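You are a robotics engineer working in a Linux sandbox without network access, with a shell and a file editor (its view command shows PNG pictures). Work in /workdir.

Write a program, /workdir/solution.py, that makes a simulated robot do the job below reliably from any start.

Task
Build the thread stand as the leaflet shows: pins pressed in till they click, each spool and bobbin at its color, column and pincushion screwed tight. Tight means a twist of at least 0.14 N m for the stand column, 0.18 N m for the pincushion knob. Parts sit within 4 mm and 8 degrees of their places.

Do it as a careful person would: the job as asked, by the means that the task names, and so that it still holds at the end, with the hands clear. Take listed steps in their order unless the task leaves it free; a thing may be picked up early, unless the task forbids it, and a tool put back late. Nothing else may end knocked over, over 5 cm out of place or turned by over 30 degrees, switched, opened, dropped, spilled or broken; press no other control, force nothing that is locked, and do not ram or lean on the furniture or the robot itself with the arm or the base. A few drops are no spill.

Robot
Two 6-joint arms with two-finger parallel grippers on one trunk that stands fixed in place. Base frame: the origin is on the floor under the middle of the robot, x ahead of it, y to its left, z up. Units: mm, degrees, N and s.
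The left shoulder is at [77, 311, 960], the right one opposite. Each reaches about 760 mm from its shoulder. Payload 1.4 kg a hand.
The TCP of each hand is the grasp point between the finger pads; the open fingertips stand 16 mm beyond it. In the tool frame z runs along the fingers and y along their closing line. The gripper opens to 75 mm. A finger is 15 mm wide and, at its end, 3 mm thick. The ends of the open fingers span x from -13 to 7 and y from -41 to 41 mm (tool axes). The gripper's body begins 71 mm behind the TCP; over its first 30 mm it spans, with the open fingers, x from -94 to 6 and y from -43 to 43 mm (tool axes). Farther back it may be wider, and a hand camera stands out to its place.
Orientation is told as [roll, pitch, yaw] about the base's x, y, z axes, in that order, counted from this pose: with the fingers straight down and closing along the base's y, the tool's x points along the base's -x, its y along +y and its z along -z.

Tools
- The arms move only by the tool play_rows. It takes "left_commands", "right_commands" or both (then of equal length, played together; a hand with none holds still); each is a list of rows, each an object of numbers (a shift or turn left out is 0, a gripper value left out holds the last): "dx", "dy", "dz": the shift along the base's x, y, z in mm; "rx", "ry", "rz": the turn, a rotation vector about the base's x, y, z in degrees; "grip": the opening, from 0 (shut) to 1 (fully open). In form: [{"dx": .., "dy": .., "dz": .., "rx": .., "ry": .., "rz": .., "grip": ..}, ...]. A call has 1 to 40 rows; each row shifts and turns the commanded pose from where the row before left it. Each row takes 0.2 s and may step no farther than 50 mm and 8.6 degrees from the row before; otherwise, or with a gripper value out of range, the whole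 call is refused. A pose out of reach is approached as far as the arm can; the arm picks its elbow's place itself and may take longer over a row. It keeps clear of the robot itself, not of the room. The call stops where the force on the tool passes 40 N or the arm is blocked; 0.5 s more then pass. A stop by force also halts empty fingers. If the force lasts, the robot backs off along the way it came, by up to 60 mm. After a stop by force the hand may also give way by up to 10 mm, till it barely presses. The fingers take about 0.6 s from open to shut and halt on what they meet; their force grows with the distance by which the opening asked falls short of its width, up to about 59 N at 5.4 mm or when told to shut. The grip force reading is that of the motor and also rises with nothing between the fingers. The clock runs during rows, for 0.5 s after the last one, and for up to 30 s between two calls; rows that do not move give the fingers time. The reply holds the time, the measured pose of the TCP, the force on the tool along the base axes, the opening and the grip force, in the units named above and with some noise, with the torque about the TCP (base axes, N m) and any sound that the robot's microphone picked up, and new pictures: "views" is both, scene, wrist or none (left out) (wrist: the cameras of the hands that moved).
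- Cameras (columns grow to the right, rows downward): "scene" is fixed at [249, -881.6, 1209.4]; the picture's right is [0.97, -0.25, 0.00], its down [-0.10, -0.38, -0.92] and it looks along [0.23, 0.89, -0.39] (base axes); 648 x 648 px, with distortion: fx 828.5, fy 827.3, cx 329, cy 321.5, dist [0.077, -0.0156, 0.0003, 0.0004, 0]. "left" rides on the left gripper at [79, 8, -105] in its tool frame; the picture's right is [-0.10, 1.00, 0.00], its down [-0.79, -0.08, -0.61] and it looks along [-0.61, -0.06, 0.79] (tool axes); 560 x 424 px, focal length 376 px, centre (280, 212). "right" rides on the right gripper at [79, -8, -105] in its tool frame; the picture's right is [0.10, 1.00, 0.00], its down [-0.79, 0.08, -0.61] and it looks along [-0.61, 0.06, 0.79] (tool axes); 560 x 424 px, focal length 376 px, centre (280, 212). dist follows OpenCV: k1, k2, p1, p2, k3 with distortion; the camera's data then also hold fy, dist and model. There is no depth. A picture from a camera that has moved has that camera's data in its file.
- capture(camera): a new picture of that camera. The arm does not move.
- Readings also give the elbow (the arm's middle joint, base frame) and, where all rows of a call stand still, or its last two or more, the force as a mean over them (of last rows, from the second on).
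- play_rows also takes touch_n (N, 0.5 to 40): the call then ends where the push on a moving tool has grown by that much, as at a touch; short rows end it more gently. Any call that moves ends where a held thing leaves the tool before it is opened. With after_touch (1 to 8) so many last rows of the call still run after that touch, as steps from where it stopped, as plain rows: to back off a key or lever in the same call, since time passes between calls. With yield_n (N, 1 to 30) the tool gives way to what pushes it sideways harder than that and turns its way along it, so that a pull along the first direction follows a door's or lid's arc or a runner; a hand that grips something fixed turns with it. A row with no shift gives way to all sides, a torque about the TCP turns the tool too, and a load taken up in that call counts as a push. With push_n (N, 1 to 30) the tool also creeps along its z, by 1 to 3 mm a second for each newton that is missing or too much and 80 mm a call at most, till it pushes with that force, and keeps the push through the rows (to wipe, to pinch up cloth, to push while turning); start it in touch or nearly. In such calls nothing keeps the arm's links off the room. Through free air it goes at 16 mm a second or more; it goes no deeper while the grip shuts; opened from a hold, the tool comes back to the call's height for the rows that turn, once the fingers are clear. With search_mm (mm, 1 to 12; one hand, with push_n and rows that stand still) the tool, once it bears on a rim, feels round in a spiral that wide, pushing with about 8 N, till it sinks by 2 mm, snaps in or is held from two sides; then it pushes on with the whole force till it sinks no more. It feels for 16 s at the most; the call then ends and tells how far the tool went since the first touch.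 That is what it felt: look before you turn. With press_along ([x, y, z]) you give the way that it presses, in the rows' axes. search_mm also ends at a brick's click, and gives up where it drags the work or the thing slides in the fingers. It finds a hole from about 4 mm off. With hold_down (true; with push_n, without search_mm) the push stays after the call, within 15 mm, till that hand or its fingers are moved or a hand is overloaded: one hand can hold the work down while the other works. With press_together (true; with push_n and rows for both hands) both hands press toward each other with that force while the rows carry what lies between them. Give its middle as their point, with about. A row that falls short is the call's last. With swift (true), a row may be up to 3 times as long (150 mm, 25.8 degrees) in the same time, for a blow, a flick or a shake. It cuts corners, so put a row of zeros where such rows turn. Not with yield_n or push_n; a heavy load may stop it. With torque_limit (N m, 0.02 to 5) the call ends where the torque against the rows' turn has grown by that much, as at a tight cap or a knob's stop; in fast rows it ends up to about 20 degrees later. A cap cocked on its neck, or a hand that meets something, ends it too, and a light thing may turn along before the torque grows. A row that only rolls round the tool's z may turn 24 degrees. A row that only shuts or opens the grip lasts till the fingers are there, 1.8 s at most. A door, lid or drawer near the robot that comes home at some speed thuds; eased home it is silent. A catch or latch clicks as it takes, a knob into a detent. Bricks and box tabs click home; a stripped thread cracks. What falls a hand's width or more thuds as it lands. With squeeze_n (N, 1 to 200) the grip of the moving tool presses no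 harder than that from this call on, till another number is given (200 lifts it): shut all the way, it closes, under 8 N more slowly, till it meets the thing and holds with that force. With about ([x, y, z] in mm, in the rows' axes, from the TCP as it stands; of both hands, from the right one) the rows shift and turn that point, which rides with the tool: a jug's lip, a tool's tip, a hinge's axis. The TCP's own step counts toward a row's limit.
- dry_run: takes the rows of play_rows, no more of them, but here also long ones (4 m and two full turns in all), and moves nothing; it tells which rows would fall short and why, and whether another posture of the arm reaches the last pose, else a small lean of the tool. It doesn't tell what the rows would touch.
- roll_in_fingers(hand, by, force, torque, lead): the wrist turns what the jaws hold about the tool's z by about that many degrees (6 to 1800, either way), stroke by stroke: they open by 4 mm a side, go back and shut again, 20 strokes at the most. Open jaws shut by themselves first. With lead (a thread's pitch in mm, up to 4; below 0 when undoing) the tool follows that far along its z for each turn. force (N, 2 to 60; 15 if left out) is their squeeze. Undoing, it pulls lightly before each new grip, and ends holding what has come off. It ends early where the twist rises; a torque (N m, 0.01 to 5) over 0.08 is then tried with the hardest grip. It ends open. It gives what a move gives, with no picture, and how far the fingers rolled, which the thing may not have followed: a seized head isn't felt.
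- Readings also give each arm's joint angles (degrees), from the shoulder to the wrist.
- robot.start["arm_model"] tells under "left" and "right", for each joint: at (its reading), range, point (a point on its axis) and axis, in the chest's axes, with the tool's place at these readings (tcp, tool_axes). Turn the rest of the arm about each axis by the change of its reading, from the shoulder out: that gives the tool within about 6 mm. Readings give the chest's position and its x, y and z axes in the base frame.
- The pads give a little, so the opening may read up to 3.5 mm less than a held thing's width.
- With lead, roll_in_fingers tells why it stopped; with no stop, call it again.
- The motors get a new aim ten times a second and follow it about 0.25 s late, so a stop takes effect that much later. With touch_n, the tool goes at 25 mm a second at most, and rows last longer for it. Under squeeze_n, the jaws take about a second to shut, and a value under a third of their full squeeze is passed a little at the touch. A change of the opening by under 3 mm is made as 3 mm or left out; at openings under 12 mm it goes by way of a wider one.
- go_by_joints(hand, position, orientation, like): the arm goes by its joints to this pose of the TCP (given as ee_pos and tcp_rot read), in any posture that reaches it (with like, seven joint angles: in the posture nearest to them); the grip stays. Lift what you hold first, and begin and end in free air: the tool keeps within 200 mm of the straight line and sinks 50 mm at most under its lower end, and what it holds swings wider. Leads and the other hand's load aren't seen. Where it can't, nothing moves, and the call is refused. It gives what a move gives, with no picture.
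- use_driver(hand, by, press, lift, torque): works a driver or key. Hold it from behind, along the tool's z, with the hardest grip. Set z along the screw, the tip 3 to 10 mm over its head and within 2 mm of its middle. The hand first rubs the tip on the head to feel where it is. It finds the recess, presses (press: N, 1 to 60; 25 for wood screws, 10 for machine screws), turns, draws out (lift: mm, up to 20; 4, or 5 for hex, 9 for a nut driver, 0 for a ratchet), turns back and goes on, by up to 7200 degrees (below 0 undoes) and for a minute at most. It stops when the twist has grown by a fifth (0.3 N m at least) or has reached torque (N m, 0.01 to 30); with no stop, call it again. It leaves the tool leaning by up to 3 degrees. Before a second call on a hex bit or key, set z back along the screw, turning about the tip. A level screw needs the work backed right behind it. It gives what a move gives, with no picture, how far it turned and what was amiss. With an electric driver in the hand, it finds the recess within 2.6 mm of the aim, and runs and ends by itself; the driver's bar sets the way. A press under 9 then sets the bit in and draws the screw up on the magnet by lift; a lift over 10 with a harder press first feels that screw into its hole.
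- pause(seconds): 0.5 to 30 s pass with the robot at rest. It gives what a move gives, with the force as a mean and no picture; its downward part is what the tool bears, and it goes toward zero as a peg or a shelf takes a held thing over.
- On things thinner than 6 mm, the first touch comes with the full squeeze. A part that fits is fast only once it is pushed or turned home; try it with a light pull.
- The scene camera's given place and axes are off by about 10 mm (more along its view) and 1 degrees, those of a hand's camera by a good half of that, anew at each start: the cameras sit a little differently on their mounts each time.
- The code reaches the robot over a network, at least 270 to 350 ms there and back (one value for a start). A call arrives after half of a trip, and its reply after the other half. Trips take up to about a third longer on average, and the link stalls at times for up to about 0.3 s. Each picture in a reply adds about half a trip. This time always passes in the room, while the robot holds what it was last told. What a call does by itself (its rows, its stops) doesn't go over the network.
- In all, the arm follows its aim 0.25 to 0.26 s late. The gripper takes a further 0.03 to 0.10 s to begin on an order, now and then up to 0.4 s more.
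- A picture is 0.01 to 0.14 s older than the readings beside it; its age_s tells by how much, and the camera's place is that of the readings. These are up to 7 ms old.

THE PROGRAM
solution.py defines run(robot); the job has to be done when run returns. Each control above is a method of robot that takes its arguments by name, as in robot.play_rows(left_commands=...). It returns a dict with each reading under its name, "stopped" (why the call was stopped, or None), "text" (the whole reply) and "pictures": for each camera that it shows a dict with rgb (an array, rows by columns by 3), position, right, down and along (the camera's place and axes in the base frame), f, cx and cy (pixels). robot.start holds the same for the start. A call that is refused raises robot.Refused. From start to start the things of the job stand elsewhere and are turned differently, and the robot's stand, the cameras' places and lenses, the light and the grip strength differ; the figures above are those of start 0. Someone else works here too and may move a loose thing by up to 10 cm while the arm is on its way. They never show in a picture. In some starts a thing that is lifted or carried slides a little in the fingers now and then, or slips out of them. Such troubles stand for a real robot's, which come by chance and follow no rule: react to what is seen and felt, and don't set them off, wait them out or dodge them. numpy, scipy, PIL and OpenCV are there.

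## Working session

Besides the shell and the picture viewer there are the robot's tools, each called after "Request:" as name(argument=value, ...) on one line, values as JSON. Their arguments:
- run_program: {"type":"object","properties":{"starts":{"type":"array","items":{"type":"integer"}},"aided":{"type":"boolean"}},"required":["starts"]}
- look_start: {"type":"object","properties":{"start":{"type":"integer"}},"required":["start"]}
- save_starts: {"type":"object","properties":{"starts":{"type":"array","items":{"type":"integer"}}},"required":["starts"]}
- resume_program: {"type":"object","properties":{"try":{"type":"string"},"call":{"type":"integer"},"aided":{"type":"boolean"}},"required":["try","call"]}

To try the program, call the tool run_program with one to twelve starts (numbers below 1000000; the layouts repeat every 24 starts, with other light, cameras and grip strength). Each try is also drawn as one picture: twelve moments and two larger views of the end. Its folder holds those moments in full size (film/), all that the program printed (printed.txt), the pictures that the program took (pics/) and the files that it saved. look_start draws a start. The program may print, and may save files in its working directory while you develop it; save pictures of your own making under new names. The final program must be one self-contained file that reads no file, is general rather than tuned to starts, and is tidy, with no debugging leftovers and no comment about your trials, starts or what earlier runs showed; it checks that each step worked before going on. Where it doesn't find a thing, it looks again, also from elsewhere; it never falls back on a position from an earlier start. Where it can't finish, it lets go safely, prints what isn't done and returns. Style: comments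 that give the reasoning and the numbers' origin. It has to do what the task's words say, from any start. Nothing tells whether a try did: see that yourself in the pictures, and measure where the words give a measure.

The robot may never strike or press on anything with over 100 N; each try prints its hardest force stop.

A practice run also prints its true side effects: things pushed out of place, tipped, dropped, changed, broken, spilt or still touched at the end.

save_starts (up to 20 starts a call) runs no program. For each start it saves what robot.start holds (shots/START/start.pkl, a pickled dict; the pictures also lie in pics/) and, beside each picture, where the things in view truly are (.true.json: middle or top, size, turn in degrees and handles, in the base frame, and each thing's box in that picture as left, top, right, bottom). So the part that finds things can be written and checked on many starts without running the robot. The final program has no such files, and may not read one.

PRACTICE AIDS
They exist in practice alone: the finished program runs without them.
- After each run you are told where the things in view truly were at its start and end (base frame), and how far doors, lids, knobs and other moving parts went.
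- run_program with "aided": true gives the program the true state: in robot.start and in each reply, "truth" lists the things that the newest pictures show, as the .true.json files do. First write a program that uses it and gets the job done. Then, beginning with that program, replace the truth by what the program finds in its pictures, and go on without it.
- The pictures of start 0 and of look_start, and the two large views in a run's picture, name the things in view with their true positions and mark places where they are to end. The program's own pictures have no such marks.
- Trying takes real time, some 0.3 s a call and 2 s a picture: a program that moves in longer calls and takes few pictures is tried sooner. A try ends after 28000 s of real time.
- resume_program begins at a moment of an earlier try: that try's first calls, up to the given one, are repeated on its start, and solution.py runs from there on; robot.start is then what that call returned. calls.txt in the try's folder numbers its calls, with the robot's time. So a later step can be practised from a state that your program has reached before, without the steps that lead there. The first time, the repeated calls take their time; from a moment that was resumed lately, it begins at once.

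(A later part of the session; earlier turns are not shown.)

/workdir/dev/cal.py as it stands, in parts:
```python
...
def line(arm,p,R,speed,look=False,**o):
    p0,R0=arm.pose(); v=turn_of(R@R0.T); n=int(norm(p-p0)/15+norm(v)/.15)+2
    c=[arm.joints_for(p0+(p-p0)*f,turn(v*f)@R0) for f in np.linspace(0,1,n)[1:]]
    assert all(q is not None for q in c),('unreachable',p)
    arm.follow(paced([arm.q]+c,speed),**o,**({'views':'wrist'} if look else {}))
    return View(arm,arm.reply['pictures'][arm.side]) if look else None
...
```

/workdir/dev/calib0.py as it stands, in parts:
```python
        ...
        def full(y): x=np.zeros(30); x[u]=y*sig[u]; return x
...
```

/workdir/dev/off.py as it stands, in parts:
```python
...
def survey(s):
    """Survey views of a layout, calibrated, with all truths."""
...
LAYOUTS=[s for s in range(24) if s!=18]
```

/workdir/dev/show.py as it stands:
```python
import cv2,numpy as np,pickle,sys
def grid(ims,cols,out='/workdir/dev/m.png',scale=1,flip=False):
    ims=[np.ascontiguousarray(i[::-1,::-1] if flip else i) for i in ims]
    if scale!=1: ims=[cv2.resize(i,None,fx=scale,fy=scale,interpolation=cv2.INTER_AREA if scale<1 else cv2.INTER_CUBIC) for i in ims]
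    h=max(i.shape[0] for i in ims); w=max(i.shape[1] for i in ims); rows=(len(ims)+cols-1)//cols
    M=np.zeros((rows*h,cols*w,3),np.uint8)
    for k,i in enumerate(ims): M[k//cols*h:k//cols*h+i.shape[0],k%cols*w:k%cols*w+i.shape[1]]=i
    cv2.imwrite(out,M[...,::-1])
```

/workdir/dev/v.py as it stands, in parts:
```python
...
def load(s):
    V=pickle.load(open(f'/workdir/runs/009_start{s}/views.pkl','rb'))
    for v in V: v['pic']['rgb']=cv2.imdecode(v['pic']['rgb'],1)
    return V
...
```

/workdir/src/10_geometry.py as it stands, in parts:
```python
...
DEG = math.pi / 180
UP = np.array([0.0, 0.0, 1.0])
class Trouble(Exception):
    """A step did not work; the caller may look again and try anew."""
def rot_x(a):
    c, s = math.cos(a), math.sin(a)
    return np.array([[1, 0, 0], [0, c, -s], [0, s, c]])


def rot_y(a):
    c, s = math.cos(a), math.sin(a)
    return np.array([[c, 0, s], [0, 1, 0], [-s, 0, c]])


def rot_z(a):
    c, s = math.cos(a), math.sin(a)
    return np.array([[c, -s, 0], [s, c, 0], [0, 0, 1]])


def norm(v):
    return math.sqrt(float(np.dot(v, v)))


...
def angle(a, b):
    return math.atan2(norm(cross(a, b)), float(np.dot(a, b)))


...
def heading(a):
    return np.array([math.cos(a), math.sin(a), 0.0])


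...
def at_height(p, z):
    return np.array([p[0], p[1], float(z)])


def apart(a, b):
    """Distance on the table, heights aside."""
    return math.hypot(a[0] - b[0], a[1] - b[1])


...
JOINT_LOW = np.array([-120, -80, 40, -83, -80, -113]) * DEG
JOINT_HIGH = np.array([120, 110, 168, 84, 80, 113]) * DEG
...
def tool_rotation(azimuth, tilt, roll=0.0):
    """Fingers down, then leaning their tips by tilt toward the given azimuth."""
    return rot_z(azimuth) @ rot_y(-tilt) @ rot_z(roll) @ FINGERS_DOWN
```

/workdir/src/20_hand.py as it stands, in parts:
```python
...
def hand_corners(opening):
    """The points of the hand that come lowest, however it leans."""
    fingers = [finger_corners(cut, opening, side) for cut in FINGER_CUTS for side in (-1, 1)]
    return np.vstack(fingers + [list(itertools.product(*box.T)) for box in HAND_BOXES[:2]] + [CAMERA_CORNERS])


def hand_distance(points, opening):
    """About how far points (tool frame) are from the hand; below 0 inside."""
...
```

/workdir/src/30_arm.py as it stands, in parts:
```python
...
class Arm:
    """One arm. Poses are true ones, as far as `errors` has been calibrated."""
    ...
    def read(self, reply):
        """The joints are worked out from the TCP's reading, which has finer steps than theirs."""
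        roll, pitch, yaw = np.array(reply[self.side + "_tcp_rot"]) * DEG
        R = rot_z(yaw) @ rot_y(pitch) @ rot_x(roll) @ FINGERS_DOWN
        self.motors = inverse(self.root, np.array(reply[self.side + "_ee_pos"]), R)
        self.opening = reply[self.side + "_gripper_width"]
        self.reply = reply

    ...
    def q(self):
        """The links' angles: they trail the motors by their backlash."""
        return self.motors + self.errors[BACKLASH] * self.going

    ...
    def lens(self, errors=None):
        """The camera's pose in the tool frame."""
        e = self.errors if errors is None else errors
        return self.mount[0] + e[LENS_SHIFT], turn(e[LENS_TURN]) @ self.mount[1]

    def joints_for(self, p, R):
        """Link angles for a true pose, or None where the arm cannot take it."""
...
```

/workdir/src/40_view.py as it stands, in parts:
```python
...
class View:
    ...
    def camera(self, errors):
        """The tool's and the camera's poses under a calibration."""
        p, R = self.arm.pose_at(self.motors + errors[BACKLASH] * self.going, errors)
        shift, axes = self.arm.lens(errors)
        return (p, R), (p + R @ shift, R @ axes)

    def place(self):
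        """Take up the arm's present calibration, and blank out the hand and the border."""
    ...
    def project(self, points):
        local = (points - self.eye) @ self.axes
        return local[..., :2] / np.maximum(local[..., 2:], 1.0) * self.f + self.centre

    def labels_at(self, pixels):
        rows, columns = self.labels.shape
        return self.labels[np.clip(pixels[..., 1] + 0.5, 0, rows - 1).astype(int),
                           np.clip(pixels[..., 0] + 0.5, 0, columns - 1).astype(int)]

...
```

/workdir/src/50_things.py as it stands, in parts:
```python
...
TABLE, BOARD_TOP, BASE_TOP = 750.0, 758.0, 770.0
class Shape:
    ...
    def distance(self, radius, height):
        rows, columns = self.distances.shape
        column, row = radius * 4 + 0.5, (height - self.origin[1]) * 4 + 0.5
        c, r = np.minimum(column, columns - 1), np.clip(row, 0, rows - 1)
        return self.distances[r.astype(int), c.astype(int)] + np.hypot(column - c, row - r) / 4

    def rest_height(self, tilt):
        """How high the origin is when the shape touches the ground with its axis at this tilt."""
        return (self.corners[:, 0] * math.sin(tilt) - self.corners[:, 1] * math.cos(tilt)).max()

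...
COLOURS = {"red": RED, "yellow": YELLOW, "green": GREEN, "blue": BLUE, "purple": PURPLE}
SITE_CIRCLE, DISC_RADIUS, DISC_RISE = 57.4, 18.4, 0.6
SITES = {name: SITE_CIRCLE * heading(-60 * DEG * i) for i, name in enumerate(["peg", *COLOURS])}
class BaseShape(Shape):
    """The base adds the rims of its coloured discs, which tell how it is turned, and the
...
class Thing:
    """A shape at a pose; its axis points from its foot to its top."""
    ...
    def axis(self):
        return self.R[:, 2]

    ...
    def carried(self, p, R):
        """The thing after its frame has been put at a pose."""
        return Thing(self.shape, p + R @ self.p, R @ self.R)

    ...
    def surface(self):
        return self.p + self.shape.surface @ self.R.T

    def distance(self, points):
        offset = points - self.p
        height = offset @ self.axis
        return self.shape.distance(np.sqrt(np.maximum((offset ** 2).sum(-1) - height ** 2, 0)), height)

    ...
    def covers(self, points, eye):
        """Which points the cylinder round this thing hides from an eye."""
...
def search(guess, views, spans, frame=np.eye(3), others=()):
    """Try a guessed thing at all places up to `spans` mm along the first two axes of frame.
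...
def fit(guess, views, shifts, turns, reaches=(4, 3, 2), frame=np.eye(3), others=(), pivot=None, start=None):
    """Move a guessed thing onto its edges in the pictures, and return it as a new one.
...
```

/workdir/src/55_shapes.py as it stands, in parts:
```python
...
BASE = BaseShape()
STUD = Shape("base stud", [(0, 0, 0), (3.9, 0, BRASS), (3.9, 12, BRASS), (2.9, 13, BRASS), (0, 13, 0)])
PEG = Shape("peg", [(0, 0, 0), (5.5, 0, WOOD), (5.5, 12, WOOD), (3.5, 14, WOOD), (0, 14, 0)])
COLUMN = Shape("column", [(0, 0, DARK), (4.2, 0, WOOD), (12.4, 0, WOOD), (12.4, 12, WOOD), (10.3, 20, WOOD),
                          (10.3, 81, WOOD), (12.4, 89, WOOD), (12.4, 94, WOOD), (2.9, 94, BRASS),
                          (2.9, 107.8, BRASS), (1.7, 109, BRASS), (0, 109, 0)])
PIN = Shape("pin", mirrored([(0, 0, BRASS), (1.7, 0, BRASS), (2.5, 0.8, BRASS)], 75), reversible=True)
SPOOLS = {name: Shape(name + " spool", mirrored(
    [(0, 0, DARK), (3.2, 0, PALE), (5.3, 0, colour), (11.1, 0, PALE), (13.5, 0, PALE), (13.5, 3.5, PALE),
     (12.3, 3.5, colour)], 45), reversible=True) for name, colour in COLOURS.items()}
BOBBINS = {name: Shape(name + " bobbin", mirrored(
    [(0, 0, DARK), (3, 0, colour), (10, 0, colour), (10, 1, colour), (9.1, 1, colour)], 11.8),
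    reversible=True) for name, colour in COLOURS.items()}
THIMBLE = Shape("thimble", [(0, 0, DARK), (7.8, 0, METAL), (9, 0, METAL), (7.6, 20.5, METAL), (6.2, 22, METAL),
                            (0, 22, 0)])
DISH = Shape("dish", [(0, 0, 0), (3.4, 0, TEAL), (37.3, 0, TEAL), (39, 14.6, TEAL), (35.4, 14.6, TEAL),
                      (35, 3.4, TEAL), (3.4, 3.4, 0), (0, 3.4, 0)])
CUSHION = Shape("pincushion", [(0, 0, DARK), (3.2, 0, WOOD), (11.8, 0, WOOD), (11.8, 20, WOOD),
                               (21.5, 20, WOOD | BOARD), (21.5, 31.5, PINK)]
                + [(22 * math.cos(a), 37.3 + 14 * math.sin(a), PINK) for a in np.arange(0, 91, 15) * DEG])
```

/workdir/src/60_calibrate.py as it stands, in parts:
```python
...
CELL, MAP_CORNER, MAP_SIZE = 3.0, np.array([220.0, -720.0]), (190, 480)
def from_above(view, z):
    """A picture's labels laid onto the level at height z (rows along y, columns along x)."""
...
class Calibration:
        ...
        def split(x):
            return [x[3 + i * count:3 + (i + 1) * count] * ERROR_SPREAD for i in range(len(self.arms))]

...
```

```bash
cd /workdir && cat > src/70_table.py <<'E'


# ---------------------------------------------------------------------------
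# The table and what is on it. Pictures laid onto a level agree on a material
# only where it truly is at that height; shapes are then tried at such spots.
# ---------------------------------------------------------------------------

MAP_X, MAP_Y = np.meshgrid(*(corner + CELL * np.arange(size) for corner, size in zip(MAP_CORNER, MAP_SIZE)))
# The pins stand in a rack, with their feet 4 mm over its board.
RACK_FLOOR, RACK_TOP = 762.0, 778.0
# For each shape: the tilts (degrees) that it can rest at, its tell-tale material, and the
# levels at which that shows. A bobbin may also lean on a board's edge.
SIGNS = {DISH: [((0, 180), TEAL, (761,))],
         CUSHION: [((0, 64, 100), PINK, (765, 778, 791))],
         COLUMN: [((0,), WOOD, (800, 825, 845)), ((90,), WOOD, (758, 770))],
         PIN: [((0,), WARM_SPOT, (800, 810, 820, 830)), ((90,), WARM_SPOT, (753,)),
               ((90,), WARM_SPOT, (761,))],
         THIMBLE: [((0, 94, 180), GREY_SPOT, (759, 767, 775))]}
SIGNS.update({SPOOLS[name]: [((0, 90), colour, (764, 772))] for name, colour in COLOURS.items()})
SIGNS.update({BOBBINS[name]: [((0, 35, 90), colour, (760,))] for name, colour in COLOURS.items()})


def votes(views, material, levels):
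    """For each cell of the map, the share of the pictures that show a material; near ones count more."""
    hits, seen = 0.0, 0.25 * len(levels)
    for view in views:
        weight = np.minimum(1, 350 / np.sqrt((MAP_X - view.eye[0]) ** 2 + (MAP_Y - view.eye[1]) ** 2
                                             + (TABLE - view.eye[2]) ** 2)) ** 3
        for z in levels:
            labels = from_above(view, z)
            hits += weight * (labels & material > 0) * (labels & HIDDEN == 0)
            seen += weight * (labels & HIDDEN == 0)
    return (hits / seen).astype(np.float32)


def cell_of(points):
    """Row and column on the map."""
    cells = np.clip((points[..., :2] - MAP_CORNER) / CELL + 0.5, 0, np.array(MAP_SIZE) - 1).astype(int)
    return cells[..., 1], cells[..., 0]


def cells_from(p):
    return np.hypot(MAP_X - p[0], MAP_Y - p[1])


def opened(mask, cells):
    """A mask without what is narrower than so many cells."""
    return cv2.morphologyEx(mask.astype(np.uint8), cv2.MORPH_OPEN, np.ones((cells, cells), np.uint8))


def rectangles(mask, least_area):
    """A mask of the rectangles round the larger blobs of another."""
    filled = np.zeros(mask.shape, np.uint8)
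    for outline in cv2.findContours(mask, cv2.RETR_EXTERNAL, cv2.CHAIN_APPROX_NONE)[0]:
        if cv2.contourArea(outline) * CELL ** 2 > least_area:
            cv2.fillConvexPoly(filled, np.round(cv2.boxPoints(cv2.minAreaRect(outline))).astype(np.int32), 1)
    return filled > 0


def room_in(mask):
    """How far (mm) each cell is from the nearest one outside a mask."""
    return CELL * cv2.distanceTransform(np.pad(mask, 1).astype(np.uint8), cv2.DIST_L2, 5)[1:-1, 1:-1]


def resting(shape, place, ground, tilt=0.0, bearing=0.0):
    return Thing(shape, at_height(place, ground + shape.rest_height(tilt)), rot_z(bearing) @ rot_y(tilt))


def merit(thing):
    """Edges found speak for a fit, and those that should be there but are not against it."""
    return thing.evidence - 0.3 * thing.in_sight


class Table:
    """The ground, the base with what has been fitted to it, and the parts that lie loose."""

    def __init__(self, base, views):
        fixed = [Thing(STUD, at_height(UP, (BASE.height + STUD.height) / 2), np.eye(3)),
                 Thing(PEG, at_height(SITES["peg"], (BASE.height + PEG.height) / 2), np.eye(3))]
        self.base, self.loose = Thing(BaseShape(fixed), base.p, base.R), []
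        off_base = cells_from(base.p) > BASE.radius + 9
        # A board is about 245 by 185 mm, and the rack 185 by 28 mm.
        self.boards = rectangles(opened((votes(views, BOARD, (BOARD_TOP,)) > 0.6) & off_base, 4), 15000)
        wood = np.minimum(votes(views, WOOD, (BOARD_TOP + 2,)), votes(views, WOOD, (RACK_TOP - 2,)))
        self.rack = rectangles(opened((wood > 0.55) & self.boards, 4), 2500)
        self.level = np.where(self.boards, BOARD_TOP, TABLE)
        self.relief = cv2.dilate(np.where(self.rack, RACK_TOP, self.level), np.ones((3, 3), np.uint8))
        # The top is the pale area round the base and the boards, with whatever it encloses.
        pale = opened(votes(views, PALE, (TABLE,)) > 0.8, 9)
        seeds = cv2.dilate((self.boards | ~off_base).astype(np.uint8), np.ones((7, 7), np.uint8))
        blobs = cv2.connectedComponents(pale | seeds)[1]
        top = (blobs == blobs[cell_of(base.p)]).astype(np.uint8)
        cv2.drawContours(top, cv2.findContours(top, cv2.RETR_EXTERNAL, cv2.CHAIN_APPROX_NONE)[0], -1, 1, -1)
        self.top = top > 0
        # Bare ground shows neither the boards' little pegs nor anything else.
        self.bare = np.where(self.boards, votes(views, BOARD, (BOARD_TOP,)) > 0.55, pale > 0) & self.top
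        # The leaflet's easel stands behind all this and leans back.
        self.easel = max(base.p[0] + BASE.radius + 8, MAP_X[self.boards].max(initial=0) + 25)

    def fitted(self):
        return [part.carried(self.base.p, self.base.R) for part in self.base.shape.parts]

    def things(self):
        return [self.base] + self.fitted() + self.loose

    # -- Room for the hand

    def ground_under(self, points):
        on_base = ((points[:, :2] - self.base.p[:2]) ** 2).sum(1) < (BASE.radius + 3) ** 2
        return np.where(on_base, BASE_TOP + DISC_RISE, self.relief[cell_of(points)])

    def headroom(self, points):
        """How far points are over the ground, and off the easel and the robot's own stand."""
        x, _, z = points.T
        # The stand's slab reaches to x = 160 and z = 890.
        return min((z - self.ground_under(points)).min(), (self.easel + 0.45 * (z - TABLE) - x).min() + 25,
                   np.maximum(x - 190, z - 920).min())

    def elbow_room(self, p, R, opening, things, enough=12.0):
        """How far the hand is from some things, or `enough` if it is at least that."""
        if not things:
            return enough
        middles = hand_distance((np.array([thing.p for thing in things]) - p) @ R, opening)
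        near = [thing.surface() for thing, gap in zip(things, middles) if gap < thing.shape.size + enough]
        return min(enough, hand_distance((np.vstack(near) - p) @ R, opening).min()) if near else enough

    # -- Finding things

    def grounds(self, place):
        """The heights of the ground near a place."""
        ring = place + 15 * np.array([heading(a) for a in np.arange(8) * 45 * DEG])
        return np.unique(self.level[cell_of(ring)]).tolist()

    def spots(self, shape, material, levels, views, count):
        """The places where the pictures most agree on a material, known things aside."""
        share = votes(views, material, levels) * (room_in(self.top) > 12) * (MAP_X < self.easel + 60)
        for thing in self.things():
            for z in levels:
                share[thing.distance(np.dstack([MAP_X, MAP_Y, np.full(MAP_X.shape, z)])) < 4] = 0
        spread = max(shape.radius / 2, 2) / CELL
        score = cv2.GaussianBlur(share, (0, 0), spread) - 0.7 * cv2.GaussianBlur(share, (0, 0), 3 * spread)
        spots = []
        for _ in range(count):
            _, top, _, (column, row) = cv2.minMaxLoc(score)
            if top < 0.04:
                break
            spots.append(np.array([MAP_X[row, column], MAP_Y[row, column], np.mean(levels)]))
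            cv2.circle(score, (column, row), int(max(shape.radius, 10) / CELL) + 2, 0, -1)
        return spots

    def hides(self, p, eye):
        """Whether a known thing stands between a point and an eye."""
        return any(thing.covers(p[None], eye)[0] and thing.distance(p) > 3 for thing in self.things())

    def recognise(self, shape, tilts, spot, views):
        """The pose of a shape near a spot that best explains the nearest pictures of it."""
        views = [view for view in views
                 if not view.labels_at(view.project(spot)) & HIDDEN and not self.hides(spot, view.eye)]
        views = sorted(views, key=lambda view: norm(view.eye - spot))[:6]
        if not views:
            return None
        others = [thing for thing in self.things() if apart(thing.p, spot) < 200]
        guesses = []
        for tilt in np.array(tilts) * DEG:
            upright = math.sin(tilt) < 0.1
            turns = 1 if upright else 8 if shape.reversible and tilt > 80 * DEG else 16
            grounds = [RACK_FLOOR] if shape is PIN and upright else self.grounds(spot)
            span = 8 + (shape.radius if upright else shape.size) * 0.5
            tried = [search(resting(shape, spot, ground, tilt, k * 22.5 * DEG), views[:4], (span, span),
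                            others=others) for ground in grounds for k in range(turns)]
            guesses += sorted(tried, key=lambda thing: -thing.evidence)[:3]
        fits = [fit(guess, views, (4, 4, 2), (8, 8, 12), (5, 4, 3, 2), others=others) for guess in guesses]
        return max(fits, key=merit)

    def candidates(self, shape, views, count=5, standing=False):
        """Where the pictures may show a shape that is not known yet, the likeliest first."""
        fits = [self.recognise(shape, tilts, spot, views)
                for tilts, material, levels in SIGNS[shape][:1 if standing else None]
                for spot in self.spots(shape, material, levels, views, count)]
        found = []
        for thing in sorted(filter(None, fits), key=merit, reverse=True):
            if thing.support > 0.3 and all(other.distance(thing.p) > 0.6 * shape.radius + 2
                                           for other in self.things() + found):
                found.append(thing)
        return found
E
cat > dev/d3.py <<'E'
from off import *
TN={'spool':'embroidery spool','bobbin':'bobbin','dish':'notions dish','thimble':'thimble','pin':'spool pin','column':'stand column','pincushion':'pincushion knob'}
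def tilt(t): 
    a=angle(t.axis,UP)/DEG; return min(a,180-a) if t.shape.reversible else a
for s in eval(sys.argv[1]):
    arms,views,base,T=survey(s); t0=time.time(); tb=Table(base,views); o=[]; sup=[]
    for sh in [DISH,COLUMN,CUSHION,*SPOOLS.values(),*BOBBINS.values(),PIN,THIMBLE]:
        n=5 if sh is PIN else 1; A=tb.candidates(sh,views,n+(7 if sh is THIMBLE else 3),standing=True); F=A[:n]; tb.loose+=F
        if len(F)<n: o.append(f'MISS {sh.name} {len(F)}')
        for t in F:
            tr=sorted([x for x in T if x['name']==TN[sh.name.split()[-1]]],key=lambda x:norm(x['p']-t.p))
            sup.append((t.support,sh.name))
            if tr and norm(tr[0]['p']-t.p)<25:
                e=t.p-tr[0]['p']; dt=tilt(t)-tr[0]['tilt']
                if norm(e)>4+.02*apart(t.p,base.p) or abs(dt)>8: o.append(f"{sh.name} e{e.round(0)} tilt {tilt(t):.0f}/{tr[0]['tilt']} s{t.support:.2f}")
            elif sh not in(PIN,COLUMN,CUSHION) or tilt(t)>6 or t.support<.45 or(sh is PIN and not tb.rack[cell_of(t.p)]): o.append(f'?{sh.name} {t.p.round(0)} t{tilt(t):.0f} s{t.support:.2f} rank '+str([i for i,a in enumerate(A) if tr and norm(tr[0]['p']-a.p)<20]))
        if len(A)>n and merit(A[n])>.6*merit(F[-1]): o.append(f'close {sh.name} {merit(F[-1]):.0f}/{merit(A[n]):.0f}')
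    print(s,'%.0fs'%(time.time()-t0),'min %.2f %s'%min(sup),'; '.join(o),flush=True)
    pickle.dump(dict(things=[(t.shape.name,t.p,t.R) for t in tb.loose],maps={k:v for k,v in tb.__dict__.items() if k not in('base','loose')},base=(base.p,base.R),errors={h:a.errors for h,a in arms.items()}),open(f'/workdir/dev/things{s}.pkl','wb'))
E
cat >> dev/off.py <<'E'
SHAPES={s.name:s for s in [COLUMN,PIN,THIMBLE,DISH,CUSHION,*SPOOLS.values(),*BOBBINS.values()]}
def loadtable(s):
    D=pickle.load(open(f'/workdir/dev/things{s}.pkl','rb')); tb=Table.__new__(Table); tb.__dict__.update(D['maps'])
    tb.base=Thing(BaseShape([Thing(STUD,at_height(UP,16.5),np.eye(3)),Thing(PEG,at_height(SITES['peg'],17),np.eye(3))]),*D['base']); tb.loose=[Thing(SHAPES[n],p,R) for n,p,R in D['things']]
    class Rb: start=pickle.load(open('/workdir/shots/0/start.pkl','rb'))
    arms={h:Arm(Rb,h) for h in('left','right')}
    for h,a in arms.items(): a.errors=D['errors'][h]
    return arms,tb
def mapim(tb,k=3):
    im=np.zeros(MAP_X.shape+(3,),np.uint8); im[tb.top]=150; im[tb.bare]=220; im[tb.boards]=(200,160,90); im[tb.boards&tb.bare]=(235,205,150); im[tb.rack]=(150,80,30); im[(MAP_X>tb.easel)&tb.top]-=40
    im=cv2.resize(im,None,fx=k,fy=k,interpolation=cv2.INTER_NEAREST)
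    for t in tb.things():
        col={'red':(255,0,0),'yellow':(220,200,0),'green':(0,160,0),'blue':(0,0,255),'purple':(150,0,200),'dish':(0,170,170),'pincushion':(255,80,170),'base':(200,120,60)}.get(t.shape.name.split()[0],(0,0,0))
        cv2.fillConvexPoly(im,cv2.convexHull((((t.surface()[:,:2]-MAP_CORNER)/CELL+.5)*k).astype(np.int32)),col)
    return im.transpose(1,0,2)[::-1,::-1][:,40*k:-20*k]
E
cd dev && (python d3.py 'LAYOUTS[::2]' > a.txt & python d3.py 'LAYOUTS[1::2]' > b.txt; wait; sort -n a.txt b.txt | cut -c1-330; python -c "
from off import *
grid([mapim(loadtable(s)[1],1) for s in LAYOUTS],4,scale=1)")
```

```text
0 18s min 0.34 pin ?thimble [331. 627. 752.] t91 s0.73 rank []; close thimble 43/27
1 16s min 0.38 pin MISS green bobbin 0; ?pin [ 541. -236.  796.] t1 s0.39 rank [2]; ?pin [ 547. -273.  798.] t1 s0.38 rank [2]; thimble e[-1. -2. -4.] tilt 172/0 s0.56; close thimble 50/33
2 17s min 0.48 yellow spool MISS blue spool 0; MISS green bobbin 0; ?thimble [458. 493. 766.] t85 s0.53 rank [1]; close thimble 52/47
3 16s min 0.47 yellow spool ?pin [ 492. -277.  798.] t1 s0.66 rank [2]; ?pin [ 492. -315.  797.] t0 s0.60 rank [2]; thimble e[ 2. -2. -3.] tilt 172/0 s0.63; close thimble 58/39
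4 17s min 0.40 pin ?pincushion [ 308. -540.  769.] t68 s0.54 rank []; ?pin [ 474. -370.  798.] t0 s0.40 rank [2]; ?pin [ 476. -333.  797.] t2 s0.40 rank [2]; ?thimble [620.  89. 756.] t89 s0.57 rank [1]; close thimble 47/45
5 18s min 0.32 blue spool ?pin [ 564. -310.  797.] t1 s0.37 rank [2]; close pin 18/13; ?thimble [745.  84. 757.] t104 s0.47 rank []; close thimble 32/30
6 21s min 0.45 pin MISS blue spool 0; ?pin [ 512. -280.  798.] t0 s0.45 rank [0]; thimble e[-2. -1. -3.] tilt 171/0 s0.60; close thimble 60/47
7 20s min 0.49 pin MISS blue spool 0; close thimble 70/51
8 20s min 0.32 pincushion ?pincushion [ 314. -483.  773.] t68 s0.32 rank []; thimble e[ 0. -1. -3.] tilt 172/0 s0.61
9 23s min 0.39 pin ?pin [ 522. -384.  798.] t4 s0.39 rank [2]; ?pin [ 520. -345.  796.] t7 s0.39 rank [2]; close thimble 55/37
10 20s min 0.48 yellow spool MISS blue spool 0; ?thimble [324. 303. 764.] t78 s0.55 rank [2]; close thimble 42/40
11 21s min 0.50 yellow spool close thimble 38/26
12 22s min 0.36 pin MISS green spool 0; ?pin [ 516. -231.  795.] t1 s0.48 rank [2]; ?pin [ 520. -194.  798.] t1 s0.45 rank [2]; thimble e[-1. -1. -4.] tilt 173/0 s0.60; close thimble 65/43
13 19s min 0.45 yellow spool ?pin [ 483. -246.  795.] t1 s0.60 rank [3]; ?pin [ 481. -209.  798.] t1 s0.54 rank [3]; ?thimble [612. 150. 757.] t101 s0.50 rank []; close thimble 41/33
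14 21s min 0.44 pin thimble e[-5. -2. -3.] tilt 170/0 s0.60; close thimble 59/47
15 18s min 0.37 pin ?thimble [ 751. -149.  759.] t91 s0.51 rank []; close thimble 32/29
16 18s min 0.51 yellow spool thimble e[-7. -0. -4.] tilt 172/0 s0.65
17 19s min 0.48 yellow spool thimble e[ 2. -1. -4.] tilt 171/0 s0.66
19 19s min 0.38 pin MISS blue spool 0
20 21s min 0.36 pin MISS red spool 0; ?pin [ 536. -216.  801.] t5 s0.36 rank [2]; ?pin [ 530. -178.  795.] t2 s0.36 rank [2]; thimble e[-0. -1. -4.] tilt 172/0 s0.55; close thimble 58/38
21 21s min 0.48 red spool 
22 18s min 0.41 pin MISS green bobbin 0; ?pin [ 558. -184.  799.] t0 s0.45 rank [2]; ?pin [ 559. -221.  799.] t0 s0.41 rank [2]; thimble e[-5. -0. -3.] tilt 172/0 s0.64
23 20s min 0.47 dish thimble e[ 5. -5. -3.] tilt 173/0 s0.61
```

View /workdir/dev/m.png

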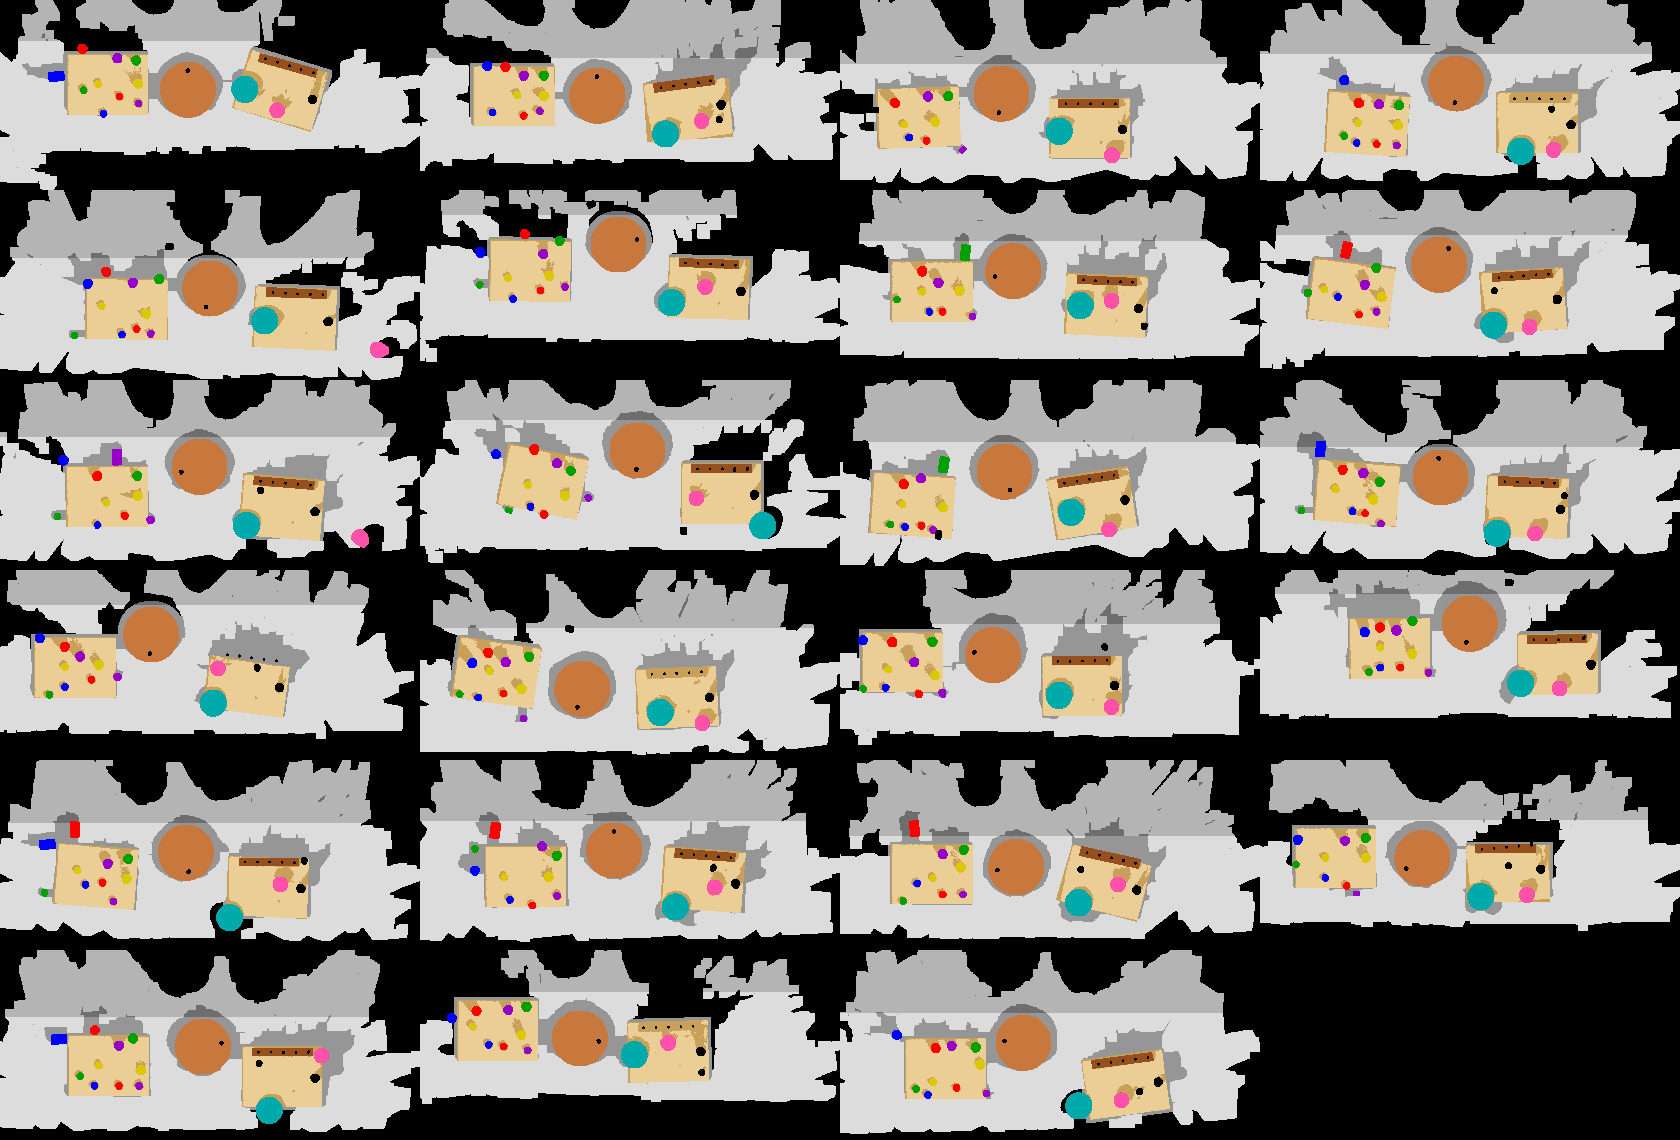

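```bash
cd /workdir && python - <<'E'
s=open('src/70_table.py').read()
a=s.index("        # A board is about 245 by 185 mm, and"); b=s.index("        # The leaflet's easel")
s=s[:a]+'''        # A board is about 245 by 185 mm.
        wood = (votes(views, BOARD, (BOARD_TOP,)) > 0.55) & off_base
        boards = rectangles(opened(wood, 4), 15000)
        self.level = np.where(boards, BOARD_TOP, TABLE)
        self.relief = cv2.dilate(self.level, np.ones((3, 3), np.uint8))
        # The top is the hull of the pale area round the base and the boards. Its front edge is
        # where that area mostly ends before the base, since the floor may be pale in places.
        pale = opened(votes(views, PALE, (TABLE,)) > 0.8, 9)
        blobs = cv2.connectedComponents(pale | (room_in(off_base & ~boards) < 12).astype(np.uint8))[1]
        area = (blobs == blobs[cell_of(base.p)]).astype(np.uint8)
        front = np.median(MAP_X[0, area[abs(MAP_Y[:, 0] - base.p[1]) < 200].argmax(1)])
        self.top = (cv2.fillConvexPoly(area, cv2.convexHull(cv2.findNonZero(area)), 1) > 0) & (MAP_X >= front)
        # Bare ground shows neither the boards' little pegs nor anything else.
        self.bare = np.where(boards, wood, pale > 0) & self.top
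'''+s[b:]
s=s.replace("MAP_X[self.boards]","MAP_X[boards]")
s=s.replace('''    def fitted(self):''','''    def mark_rack(self):
        """The rack is 28 mm wide and runs under the standing pins."""
        cells = [cell_of(thing.p)[::-1] for thing in self.loose if thing.shape is PIN and abs(thing.axis[2]) > 0.9]
        for one, other in itertools.product(np.array(cells).tolist(), repeat=2):
            cv2.line(self.relief, one, other, RACK_TOP, 10)

    def fitted(self):''')
open('src/70_table.py','w').write(s)
s=open('dev/d3.py').read()
s=s.replace("or(sh is PIN and not tb.rack[cell_of(t.p)])","").replace("    print(s,","    tb.mark_rack(); print(s,").replace("or t.support<.45","or t.support<.33")
open('dev/d3.py','w').write(s)
s=open('dev/off.py').read()
s=s.replace("im[tb.boards]=(200,160,90); im[tb.boards&tb.bare]=(235,205,150); im[tb.rack]","im[tb.level>750]=(200,160,90); im[(tb.level>750)&tb.bare]=(235,205,150); im[tb.relief>770]")
open('dev/off.py','w').write(s)
E
cat > src/75_plan.py <<'E'


# ---------------------------------------------------------------------------
# Planning: how to hold a part, where to set it down between, and how to get there
# ---------------------------------------------------------------------------

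# For each shape: heights over its foot at which it can be gripped, how far from the TCP
# toward the fingers' ends that may be, its width there, and how much it may lean when it
# is set down (degrees; less than half of what would tip it over).
GRIPS = {COLUMN: ((88,), (0, 8), 24.8, None), PIN: ((61,), (0, 13), 5.0, None),
         THIMBLE: ((13,), (5, 10, 12), 17.0, 15), DISH: ((10.5,), (11,), 4.0, 0),
         CUSHION: ((26,), (3, 9), 43.0, 8), STUD: ((8,), (10, 12), 7.8, None)}
GRIPS.update({shape: ((34, 25), (0, 7), 27.0, 13) for shape in SPOOLS.values()})
GRIPS.update({shape: ((7.5,), (10, 12), 20.0, 25) for shape in BOBBINS.values()})
# Open fingers leave this much on each side of a part.
GAP = 7.0
# One move more is worth this much in the costs below, where 1 is a slight drawback.
DETOUR = 3.0


class Grasp:
    """The hand's pose in a part's frame. It leans by `lean`, camera side down."""

    def __init__(self, shape, lean, height, depth, side=0.0):
        self.lean, self.width = lean, GRIPS[shape][2]
        self.opening = self.width + 2 * GAP
        # The finger in the dish stands along a chord, and widens toward its back.
        self.pad = np.array([-3.0 if side else 0.0, 0.0, depth])
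        self.R = tool_rotation(0, lean)
        self.p = np.array([0.0, side, height - shape.height / 2]) - self.R @ self.pad
        self.cost = 0.04 * depth + 0.3 * GRIPS[shape][0].index(height)

    def hand(self, thing, rise=0.0):
        return thing.p + thing.R @ self.p + rise * UP, thing.R @ self.R


@functools.lru_cache(None)
def grasps_of(shape):
    """All grasps that leave the part itself free. The dish is too wide, so its wall is taken."""
    heights, depths = GRIPS[shape][:2]
    grasps = [Grasp(shape, lean * DEG, *rest) for lean in range(-54, 67, 6)
              for rest in itertools.product(heights, depths, (-37.0, 37.0) if shape is DISH else (0.0,))]
    return [grasp for grasp in grasps if hand_distance((shape.surface - grasp.p) @ grasp.R, grasp.opening).min() > 1]


class Hold:
    """An arm that grips a thing; the thing's frame is spun about its axis to face the hand.
    The hand comes from, and leaves to, `rise` mm straight above."""

    def __init__(self, arm, grasp, thing, rise, cost):
        self.arm, self.grasp, self.thing, self.rise, self.cost = arm, grasp, thing, rise, cost


class Seat:
    """A part's place on the base: the site, the height of its foot there, and the height
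    at which that foot meets the hole or spike that takes it."""

    def __init__(self, shape, site, foot, entry):
        self.shape, self.site, self.foot, self.entry = shape, site, foot, entry

    def part(self):
        """The seated part in the base's frame."""
        middle = self.foot + self.shape.height / 2 - (BASE_TOP - BASE.height / 2)
        return Thing(self.shape, at_height(self.site, middle), np.eye(3))

    def on(self, base):
        return self.part().carried(base.p, base.R)


def strain(q):
    """Grows as joints near the ends of their ranges, where no room is left to correct."""
    slack = np.minimum(q - JOINT_LOW, JOINT_HIGH - q)
    return (np.maximum(1 - slack / (12 * DEG), 0) ** 2).sum() * 1.5 + 0.15 * (q[4:] ** 2).sum()


class Planner:
    def __init__(self, arms, table):
        self.arms, self.table = arms, table

    # -- Holds

    def cost(self, arm, grasp, thing, rise, obstacles):
        """What speaks against a hand's way down to a thing, or None if it cannot be done."""
        p, R = grasp.hand(thing)
        # Fingers may come very near the ground, since touching it does no harm. The body may not.
        corners = p + hand_corners(grasp.opening) @ R.T
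        low = min(self.table.headroom(corners[:32]), self.table.headroom(corners[32:]) - 4)
        if low < (-1 if thing.shape is PIN else 0.5):
            return None
        down = arm.joints_for(p, R)
        up = None if down is None else arm.joints_for(p + rise * UP, R)
        if up is None:
            return None
        room = 12.0
        for height in np.linspace(0, rise, int(rise / 25) + 2):
            room = min(room, self.table.elbow_room(p + height * UP, R, grasp.opening, obstacles))
            if room < 3:
                return None
        return (max(strain(down), strain(up)) + 2 * (1 - room / 12) ** 2 + 0.6 * max(0, 1 - low / 3)
                + self.blindness(arm, p + 0.5 * rise * UP, R, thing.p, obstacles))

    def blindness(self, arm, p, R, target, obstacles):
        """Grows with the share of a target's surroundings that other things hide from the camera."""
        points = target + np.array([(0, 0, 0), (0, 0, 18), (9, 0, 9), (-9, 0, 9), (0, 9, 9), (0, -9, 9)])
        eye, hidden = p + R @ arm.lens()[0], np.zeros(6, bool)
        for thing in obstacles:
            if 30 < apart(thing.p, target) < 170 and thing.shape is not PIN:
                hidden |= thing.covers(points, eye)
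        return 3 * hidden.mean()

    def obstacles(self, thing):
        return [other for other in self.table.fitted() + self.table.loose
                if apart(other.p, thing.p) < 330 and (other.shape is not thing.shape or norm(other.p - thing.p) > 1)]

    def hold(self, arm, grasp, thing, rise=None, leans=(0.0,)):
        """The best way for an arm to hold a thing by a grasp, or None.

        With leans, the thing stands tilted on its rim instead, to be set down so.
        """
        obstacles, best = self.obstacles(thing), None
        tilt = angle(thing.axis, UP)
        outward = math.atan2(*(thing.p - arm.root)[1::-1])
        bearing = math.atan2(*thing.axis[1::-1]) if math.sin(tilt) > 0.02 else outward
        frames = [rot_z(bearing) @ rot_y(tilt)]
        if thing.shape.reversible and tilt > 45 * DEG:
            frames.append(frames[0] @ rot_x(math.pi))
        top = thing.p[2] + thing.shape.rest_height(math.pi - tilt)
        for frame, lean, spin in itertools.product(frames, leans, np.arange(-180, 180, 12) * DEG):
            spun = Thing(thing.shape, thing.p, frame @ rot_z(spin) @ rot_y(lean))
            if (spun.R @ grasp.R)[2, 2] > -0.25:
                continue
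            spun.p[2] += thing.shape.rest_height(abs(lean)) - thing.shape.rest_height(0)
            # The fingers' ends are 16 mm beyond the TCP, and start 12 mm over the thing.
            height = rise or max(28, top + 28 - grasp.hand(spun)[0][2])
            cost = self.cost(arm, grasp, spun, height, obstacles)
            if cost is not None and (best is None or cost + 3 * abs(lean) < best.cost):
                best = Hold(arm, grasp, spun, height, cost + 3 * abs(lean))
        return best

    def seated(self, arm, grasp, seat):
        """A hold of a part at its seat. The camera best sees both with a lean near 20 degrees."""
        if grasp.lean < -13 * DEG and seat.shape not in (PIN, COLUMN):
            return None
        hold = self.hold(arm, grasp, seat.on(self.table.base), rise=seat.entry - seat.foot + 25)
        if hold:
            hold.cost += ((grasp.lean - 20 * DEG) / (22 * DEG)) ** 2
        return hold

    # -- Routes

    def free_places(self, arm, thing, count):
        """Places on bare, level ground that an arm reaches with ease, well off other things."""
        room = np.minimum(room_in(self.table.bare & (self.table.relief == self.table.level)), room_in(self.table.top) - 25)
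        for other in self.table.things():
            if other is not thing:
                room = np.minimum(room, cells_from(other.p) - (other.shape.size if other.axis[2] < 0.9
                                                               else other.shape.radius) - 12)
        need = thing.shape.size + 4
        score = np.minimum(room - need, 25) - 0.25 * abs(cells_from(arm.root) - 375) - 0.02 * cells_from(thing.p)
        score[room < need] = -np.inf
        places = []
        while len(places) < count and score.max() > -np.inf:
            cell = np.unravel_index(score.argmax(), score.shape)
            places.append(np.array([MAP_X[cell], MAP_Y[cell], self.table.level[cell]]))
            score[cells_from(places[-1]) < 90] = -np.inf
        return places

    def route(self, thing, seats):
        """The first move on the best way of a thing to one of some seats: (pick, put, seat).

        If no one grasp serves both ends, the thing is set down between, upright or lying
        another way round, and the seat is None.
        """
        shape = thing.shape
        limit = GRIPS[shape][3]
        pick = functools.lru_cache(None)(self.hold)
        seated = functools.lru_cache(None)(self.seated)

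        @functools.lru_cache(None)
        def put(arm, grasp, rest):
            return self.hold(arm, grasp, rest, leans=np.unique([-limit, 0, limit]) * DEG if rest.axis[2] > 0.9 else (0.0,))

        def moves(start, finish, ends):
            found = []
            for arm, grasp in itertools.product(self.arms, grasps_of(shape)):
                first = pick(arm, grasp, start) if apart(start.p, arm.root) < 720 else None
                found += [(first.cost + last.cost + grasp.cost, first, last, end)
                          for end in (ends if first else ()) if (last := finish(arm, grasp, end))]
            return sorted(found, key=lambda move: move[0])

        places = [place for arm in self.arms for place in self.free_places(arm, thing, 3)]
        places.sort(key=lambda place: apart(place, thing.p))
        upright = [] if limit is None else [resting(shape, place, place[2]) for place in places]
        tilt = {THIMBLE: 94, CUSHION: 64}.get(shape, 90) * DEG
        lying = [resting(shape, place, place[2], tilt, bearing * DEG) for place in places[:3] if shape is not DISH
                 for bearing in range(0, 180 if shape.reversible else 360, 30)]

        @functools.lru_cache(None)
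        def best(start, detours):
            """(cost, pick, put, seat) of the cheapest way found with so many detours at most."""
            ways = moves(start, seated, seats)[:1]
            for rest in (upright + lying) * (detours > 0):
                if ways and ways[0][0] < (DETOUR + 1.5) * (1 if rest.axis[2] > 0.9 and len(ways) == 1 else 2):
                    break
                for cost, first, last, _ in moves(start, put, [rest])[:1] if rest is not start else ():
                    if onward := best(rest, detours - 1):
                        ways = sorted(ways + [(cost + DETOUR + onward[0], first, last, None)], key=lambda way: way[0])
            return ways[0] if ways else None

        way = best(thing, 1) or best(thing, 2)
        if way is None:
            raise Trouble(f"there is no way to bring the {shape.name} to its place")
        self.debug = way[0]
        return way[1:]
E
cat > dev/d5.py <<'E'
from off import *
def seats_for():
    Z=np.zeros(3); o=[[Seat(COLUMN,Z,770,783)],[Seat(PIN,SITES[c],760.5,770.6) for c in COLOURS]]
    o+=[[Seat(SPOOLS[c],SITES[c],770.6,835.5)] for c in COLOURS]+[[Seat(BOBBINS[c],SITES[c],815.6,835.5)] for c in COLOURS]
    return o+[[Seat(THIMBLE,SITES['peg'],770,784)],[Seat(DISH,Z,864,879)],[Seat(CUSHION,Z,867.4,879)]]
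for s in eval(sys.argv[1]):
    arms,tb=loadtable(s); P=Planner(list(arms.values()),tb); t0=time.time(); o=[]
    if len(sys.argv)>2: tb.base.p[0]=max(float(sys.argv[2]),MAP_X[tb.top].min()+90)
    for seats in seats_for():
        while seats:
            sh=seats[0].shape; th=[t for t in tb.loose if t.shape is sh]
            if not th: o.append('none:'+sh.name); break
            th=th[0]
            if sh is THIMBLE and th.axis[2]<-.5: th.R=np.eye(3); th.p[2]+=4
            t1=time.time()
            try: pick,put,seat=P.route(th,seats)
            except Trouble: o.append(f'FAIL {sh.name} t{angle(th.axis,UP)/DEG:.0f} {th.p[:2].astype(int)}'); pick=None; seat=seats[0]
            tb.loose.remove(th)
            if pick: o.append(f"{'' if seat else '*'}{sh.name[0] if ' ' in sh.name else ''}{sh.name.split()[-1][:3]}{pick.arm.side[0].upper()}{pick.grasp.lean/DEG:.0f}:{P.debug:.1f}"+('' if seat else f'(t{angle(put.thing.axis,UP)/DEG:.0f},{time.time()-t1:.0f}s)'))
            if seat: seats.remove(seat); tb.base.shape.parts.append(seat.part())
            else: tb.loose.insert(0,put.thing if put.thing.axis[2]<.7 else resting(sh,put.thing.p,tb.level[cell_of(put.thing.p)]))
    print(s,'%.0fs'%(time.time()-t0),tb.base.p[:2].astype(int),' '.join(o),flush=True)
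E
cd dev && (python d3.py 'LAYOUTS[::2]' > a.txt & python d3.py 'LAYOUTS[1::2]' > b.txt; wait; sort -n a.txt b.txt | grep -v "^[0-9]* [0-9]*s min [0-9.]* [a-z ]* \(thimble e\|close\)" | cut -c1-230; timeout 300 python d5.py '[3]' 400)
```

```text
0 17s min 0.34 pin ?thimble [ 322. -602.  759.] t104 s0.66 rank []; close thimble 27/27
1 16s min 0.38 pin ?thimble [ 296. -403.  758.] t91 s0.76 rank []; close thimble 19/18
3 16s min 0.47 yellow spool ?thimble [234. 283. 757.] t86 s0.56 rank []; close thimble 21/14
4 18s min 0.40 pin ?pincushion [ 309. -540.  770.] t74 s0.52 rank []; close thimble 64/47
7 15s min 0.49 pin ?thimble [ 299. -609.  758.] t82 s0.74 rank []; close thimble 33/27
8 17s min 0.50 blue spool ?pincushion [ 318. -497.  769.] t87 s0.71 rank []; ?thimble [234. 281. 761.] t167 s0.53 rank []; close thimble 23/16
9 17s min 0.39 pin ?pin [ 520. -345.  796.] t7 s0.39 rank [2]
11 17s min 0.50 yellow spool ?thimble [ 306. -701.  759.] t91 s0.60 rank []; close thimble 19/16
12 18s min 0.36 pin ?thimble [715. -90. 758.] t99 s0.44 rank []; close thimble 24/22
13 16s min 0.45 yellow spool ?thimble [645. -59. 757.] t106 s0.48 rank []; close thimble 31/28
15 20s min 0.37 pin ?thimble [ 370. -685.  757.] t88 s0.68 rank []; close thimble 26/25
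17 20s min 0.48 yellow spool ?thimble [ 243. -248.  758.] t93 s0.58 rank []; close thimble 28/19
19 21s min 0.38 pin 
20 20s min 0.36 pin ?thimble [646. 170. 756.] t88 s0.47 rank []; close thimble 27/24
21 23s min 0.48 red spool ?thimble [238. 340. 755.] t103 s0.64 rank []
3 22s [400   9] colR18:0.0 pinR18:0.0 pinR18:0.0 pinR18:0.0 pinR18:0.0 pinR18:0.0 rspoL18:0.0 yspoL12:0.3 gspoL18:0.1 bspoL18:0.1 pspoL12:0.2 rbobL12:1.8 ybobL12:1.8 gbobL12:1.9 bbobL12:2.4 pbobL12:1.9 FAIL thimble t86 [233 283] disR6:1.0 pinR18:0.7
```

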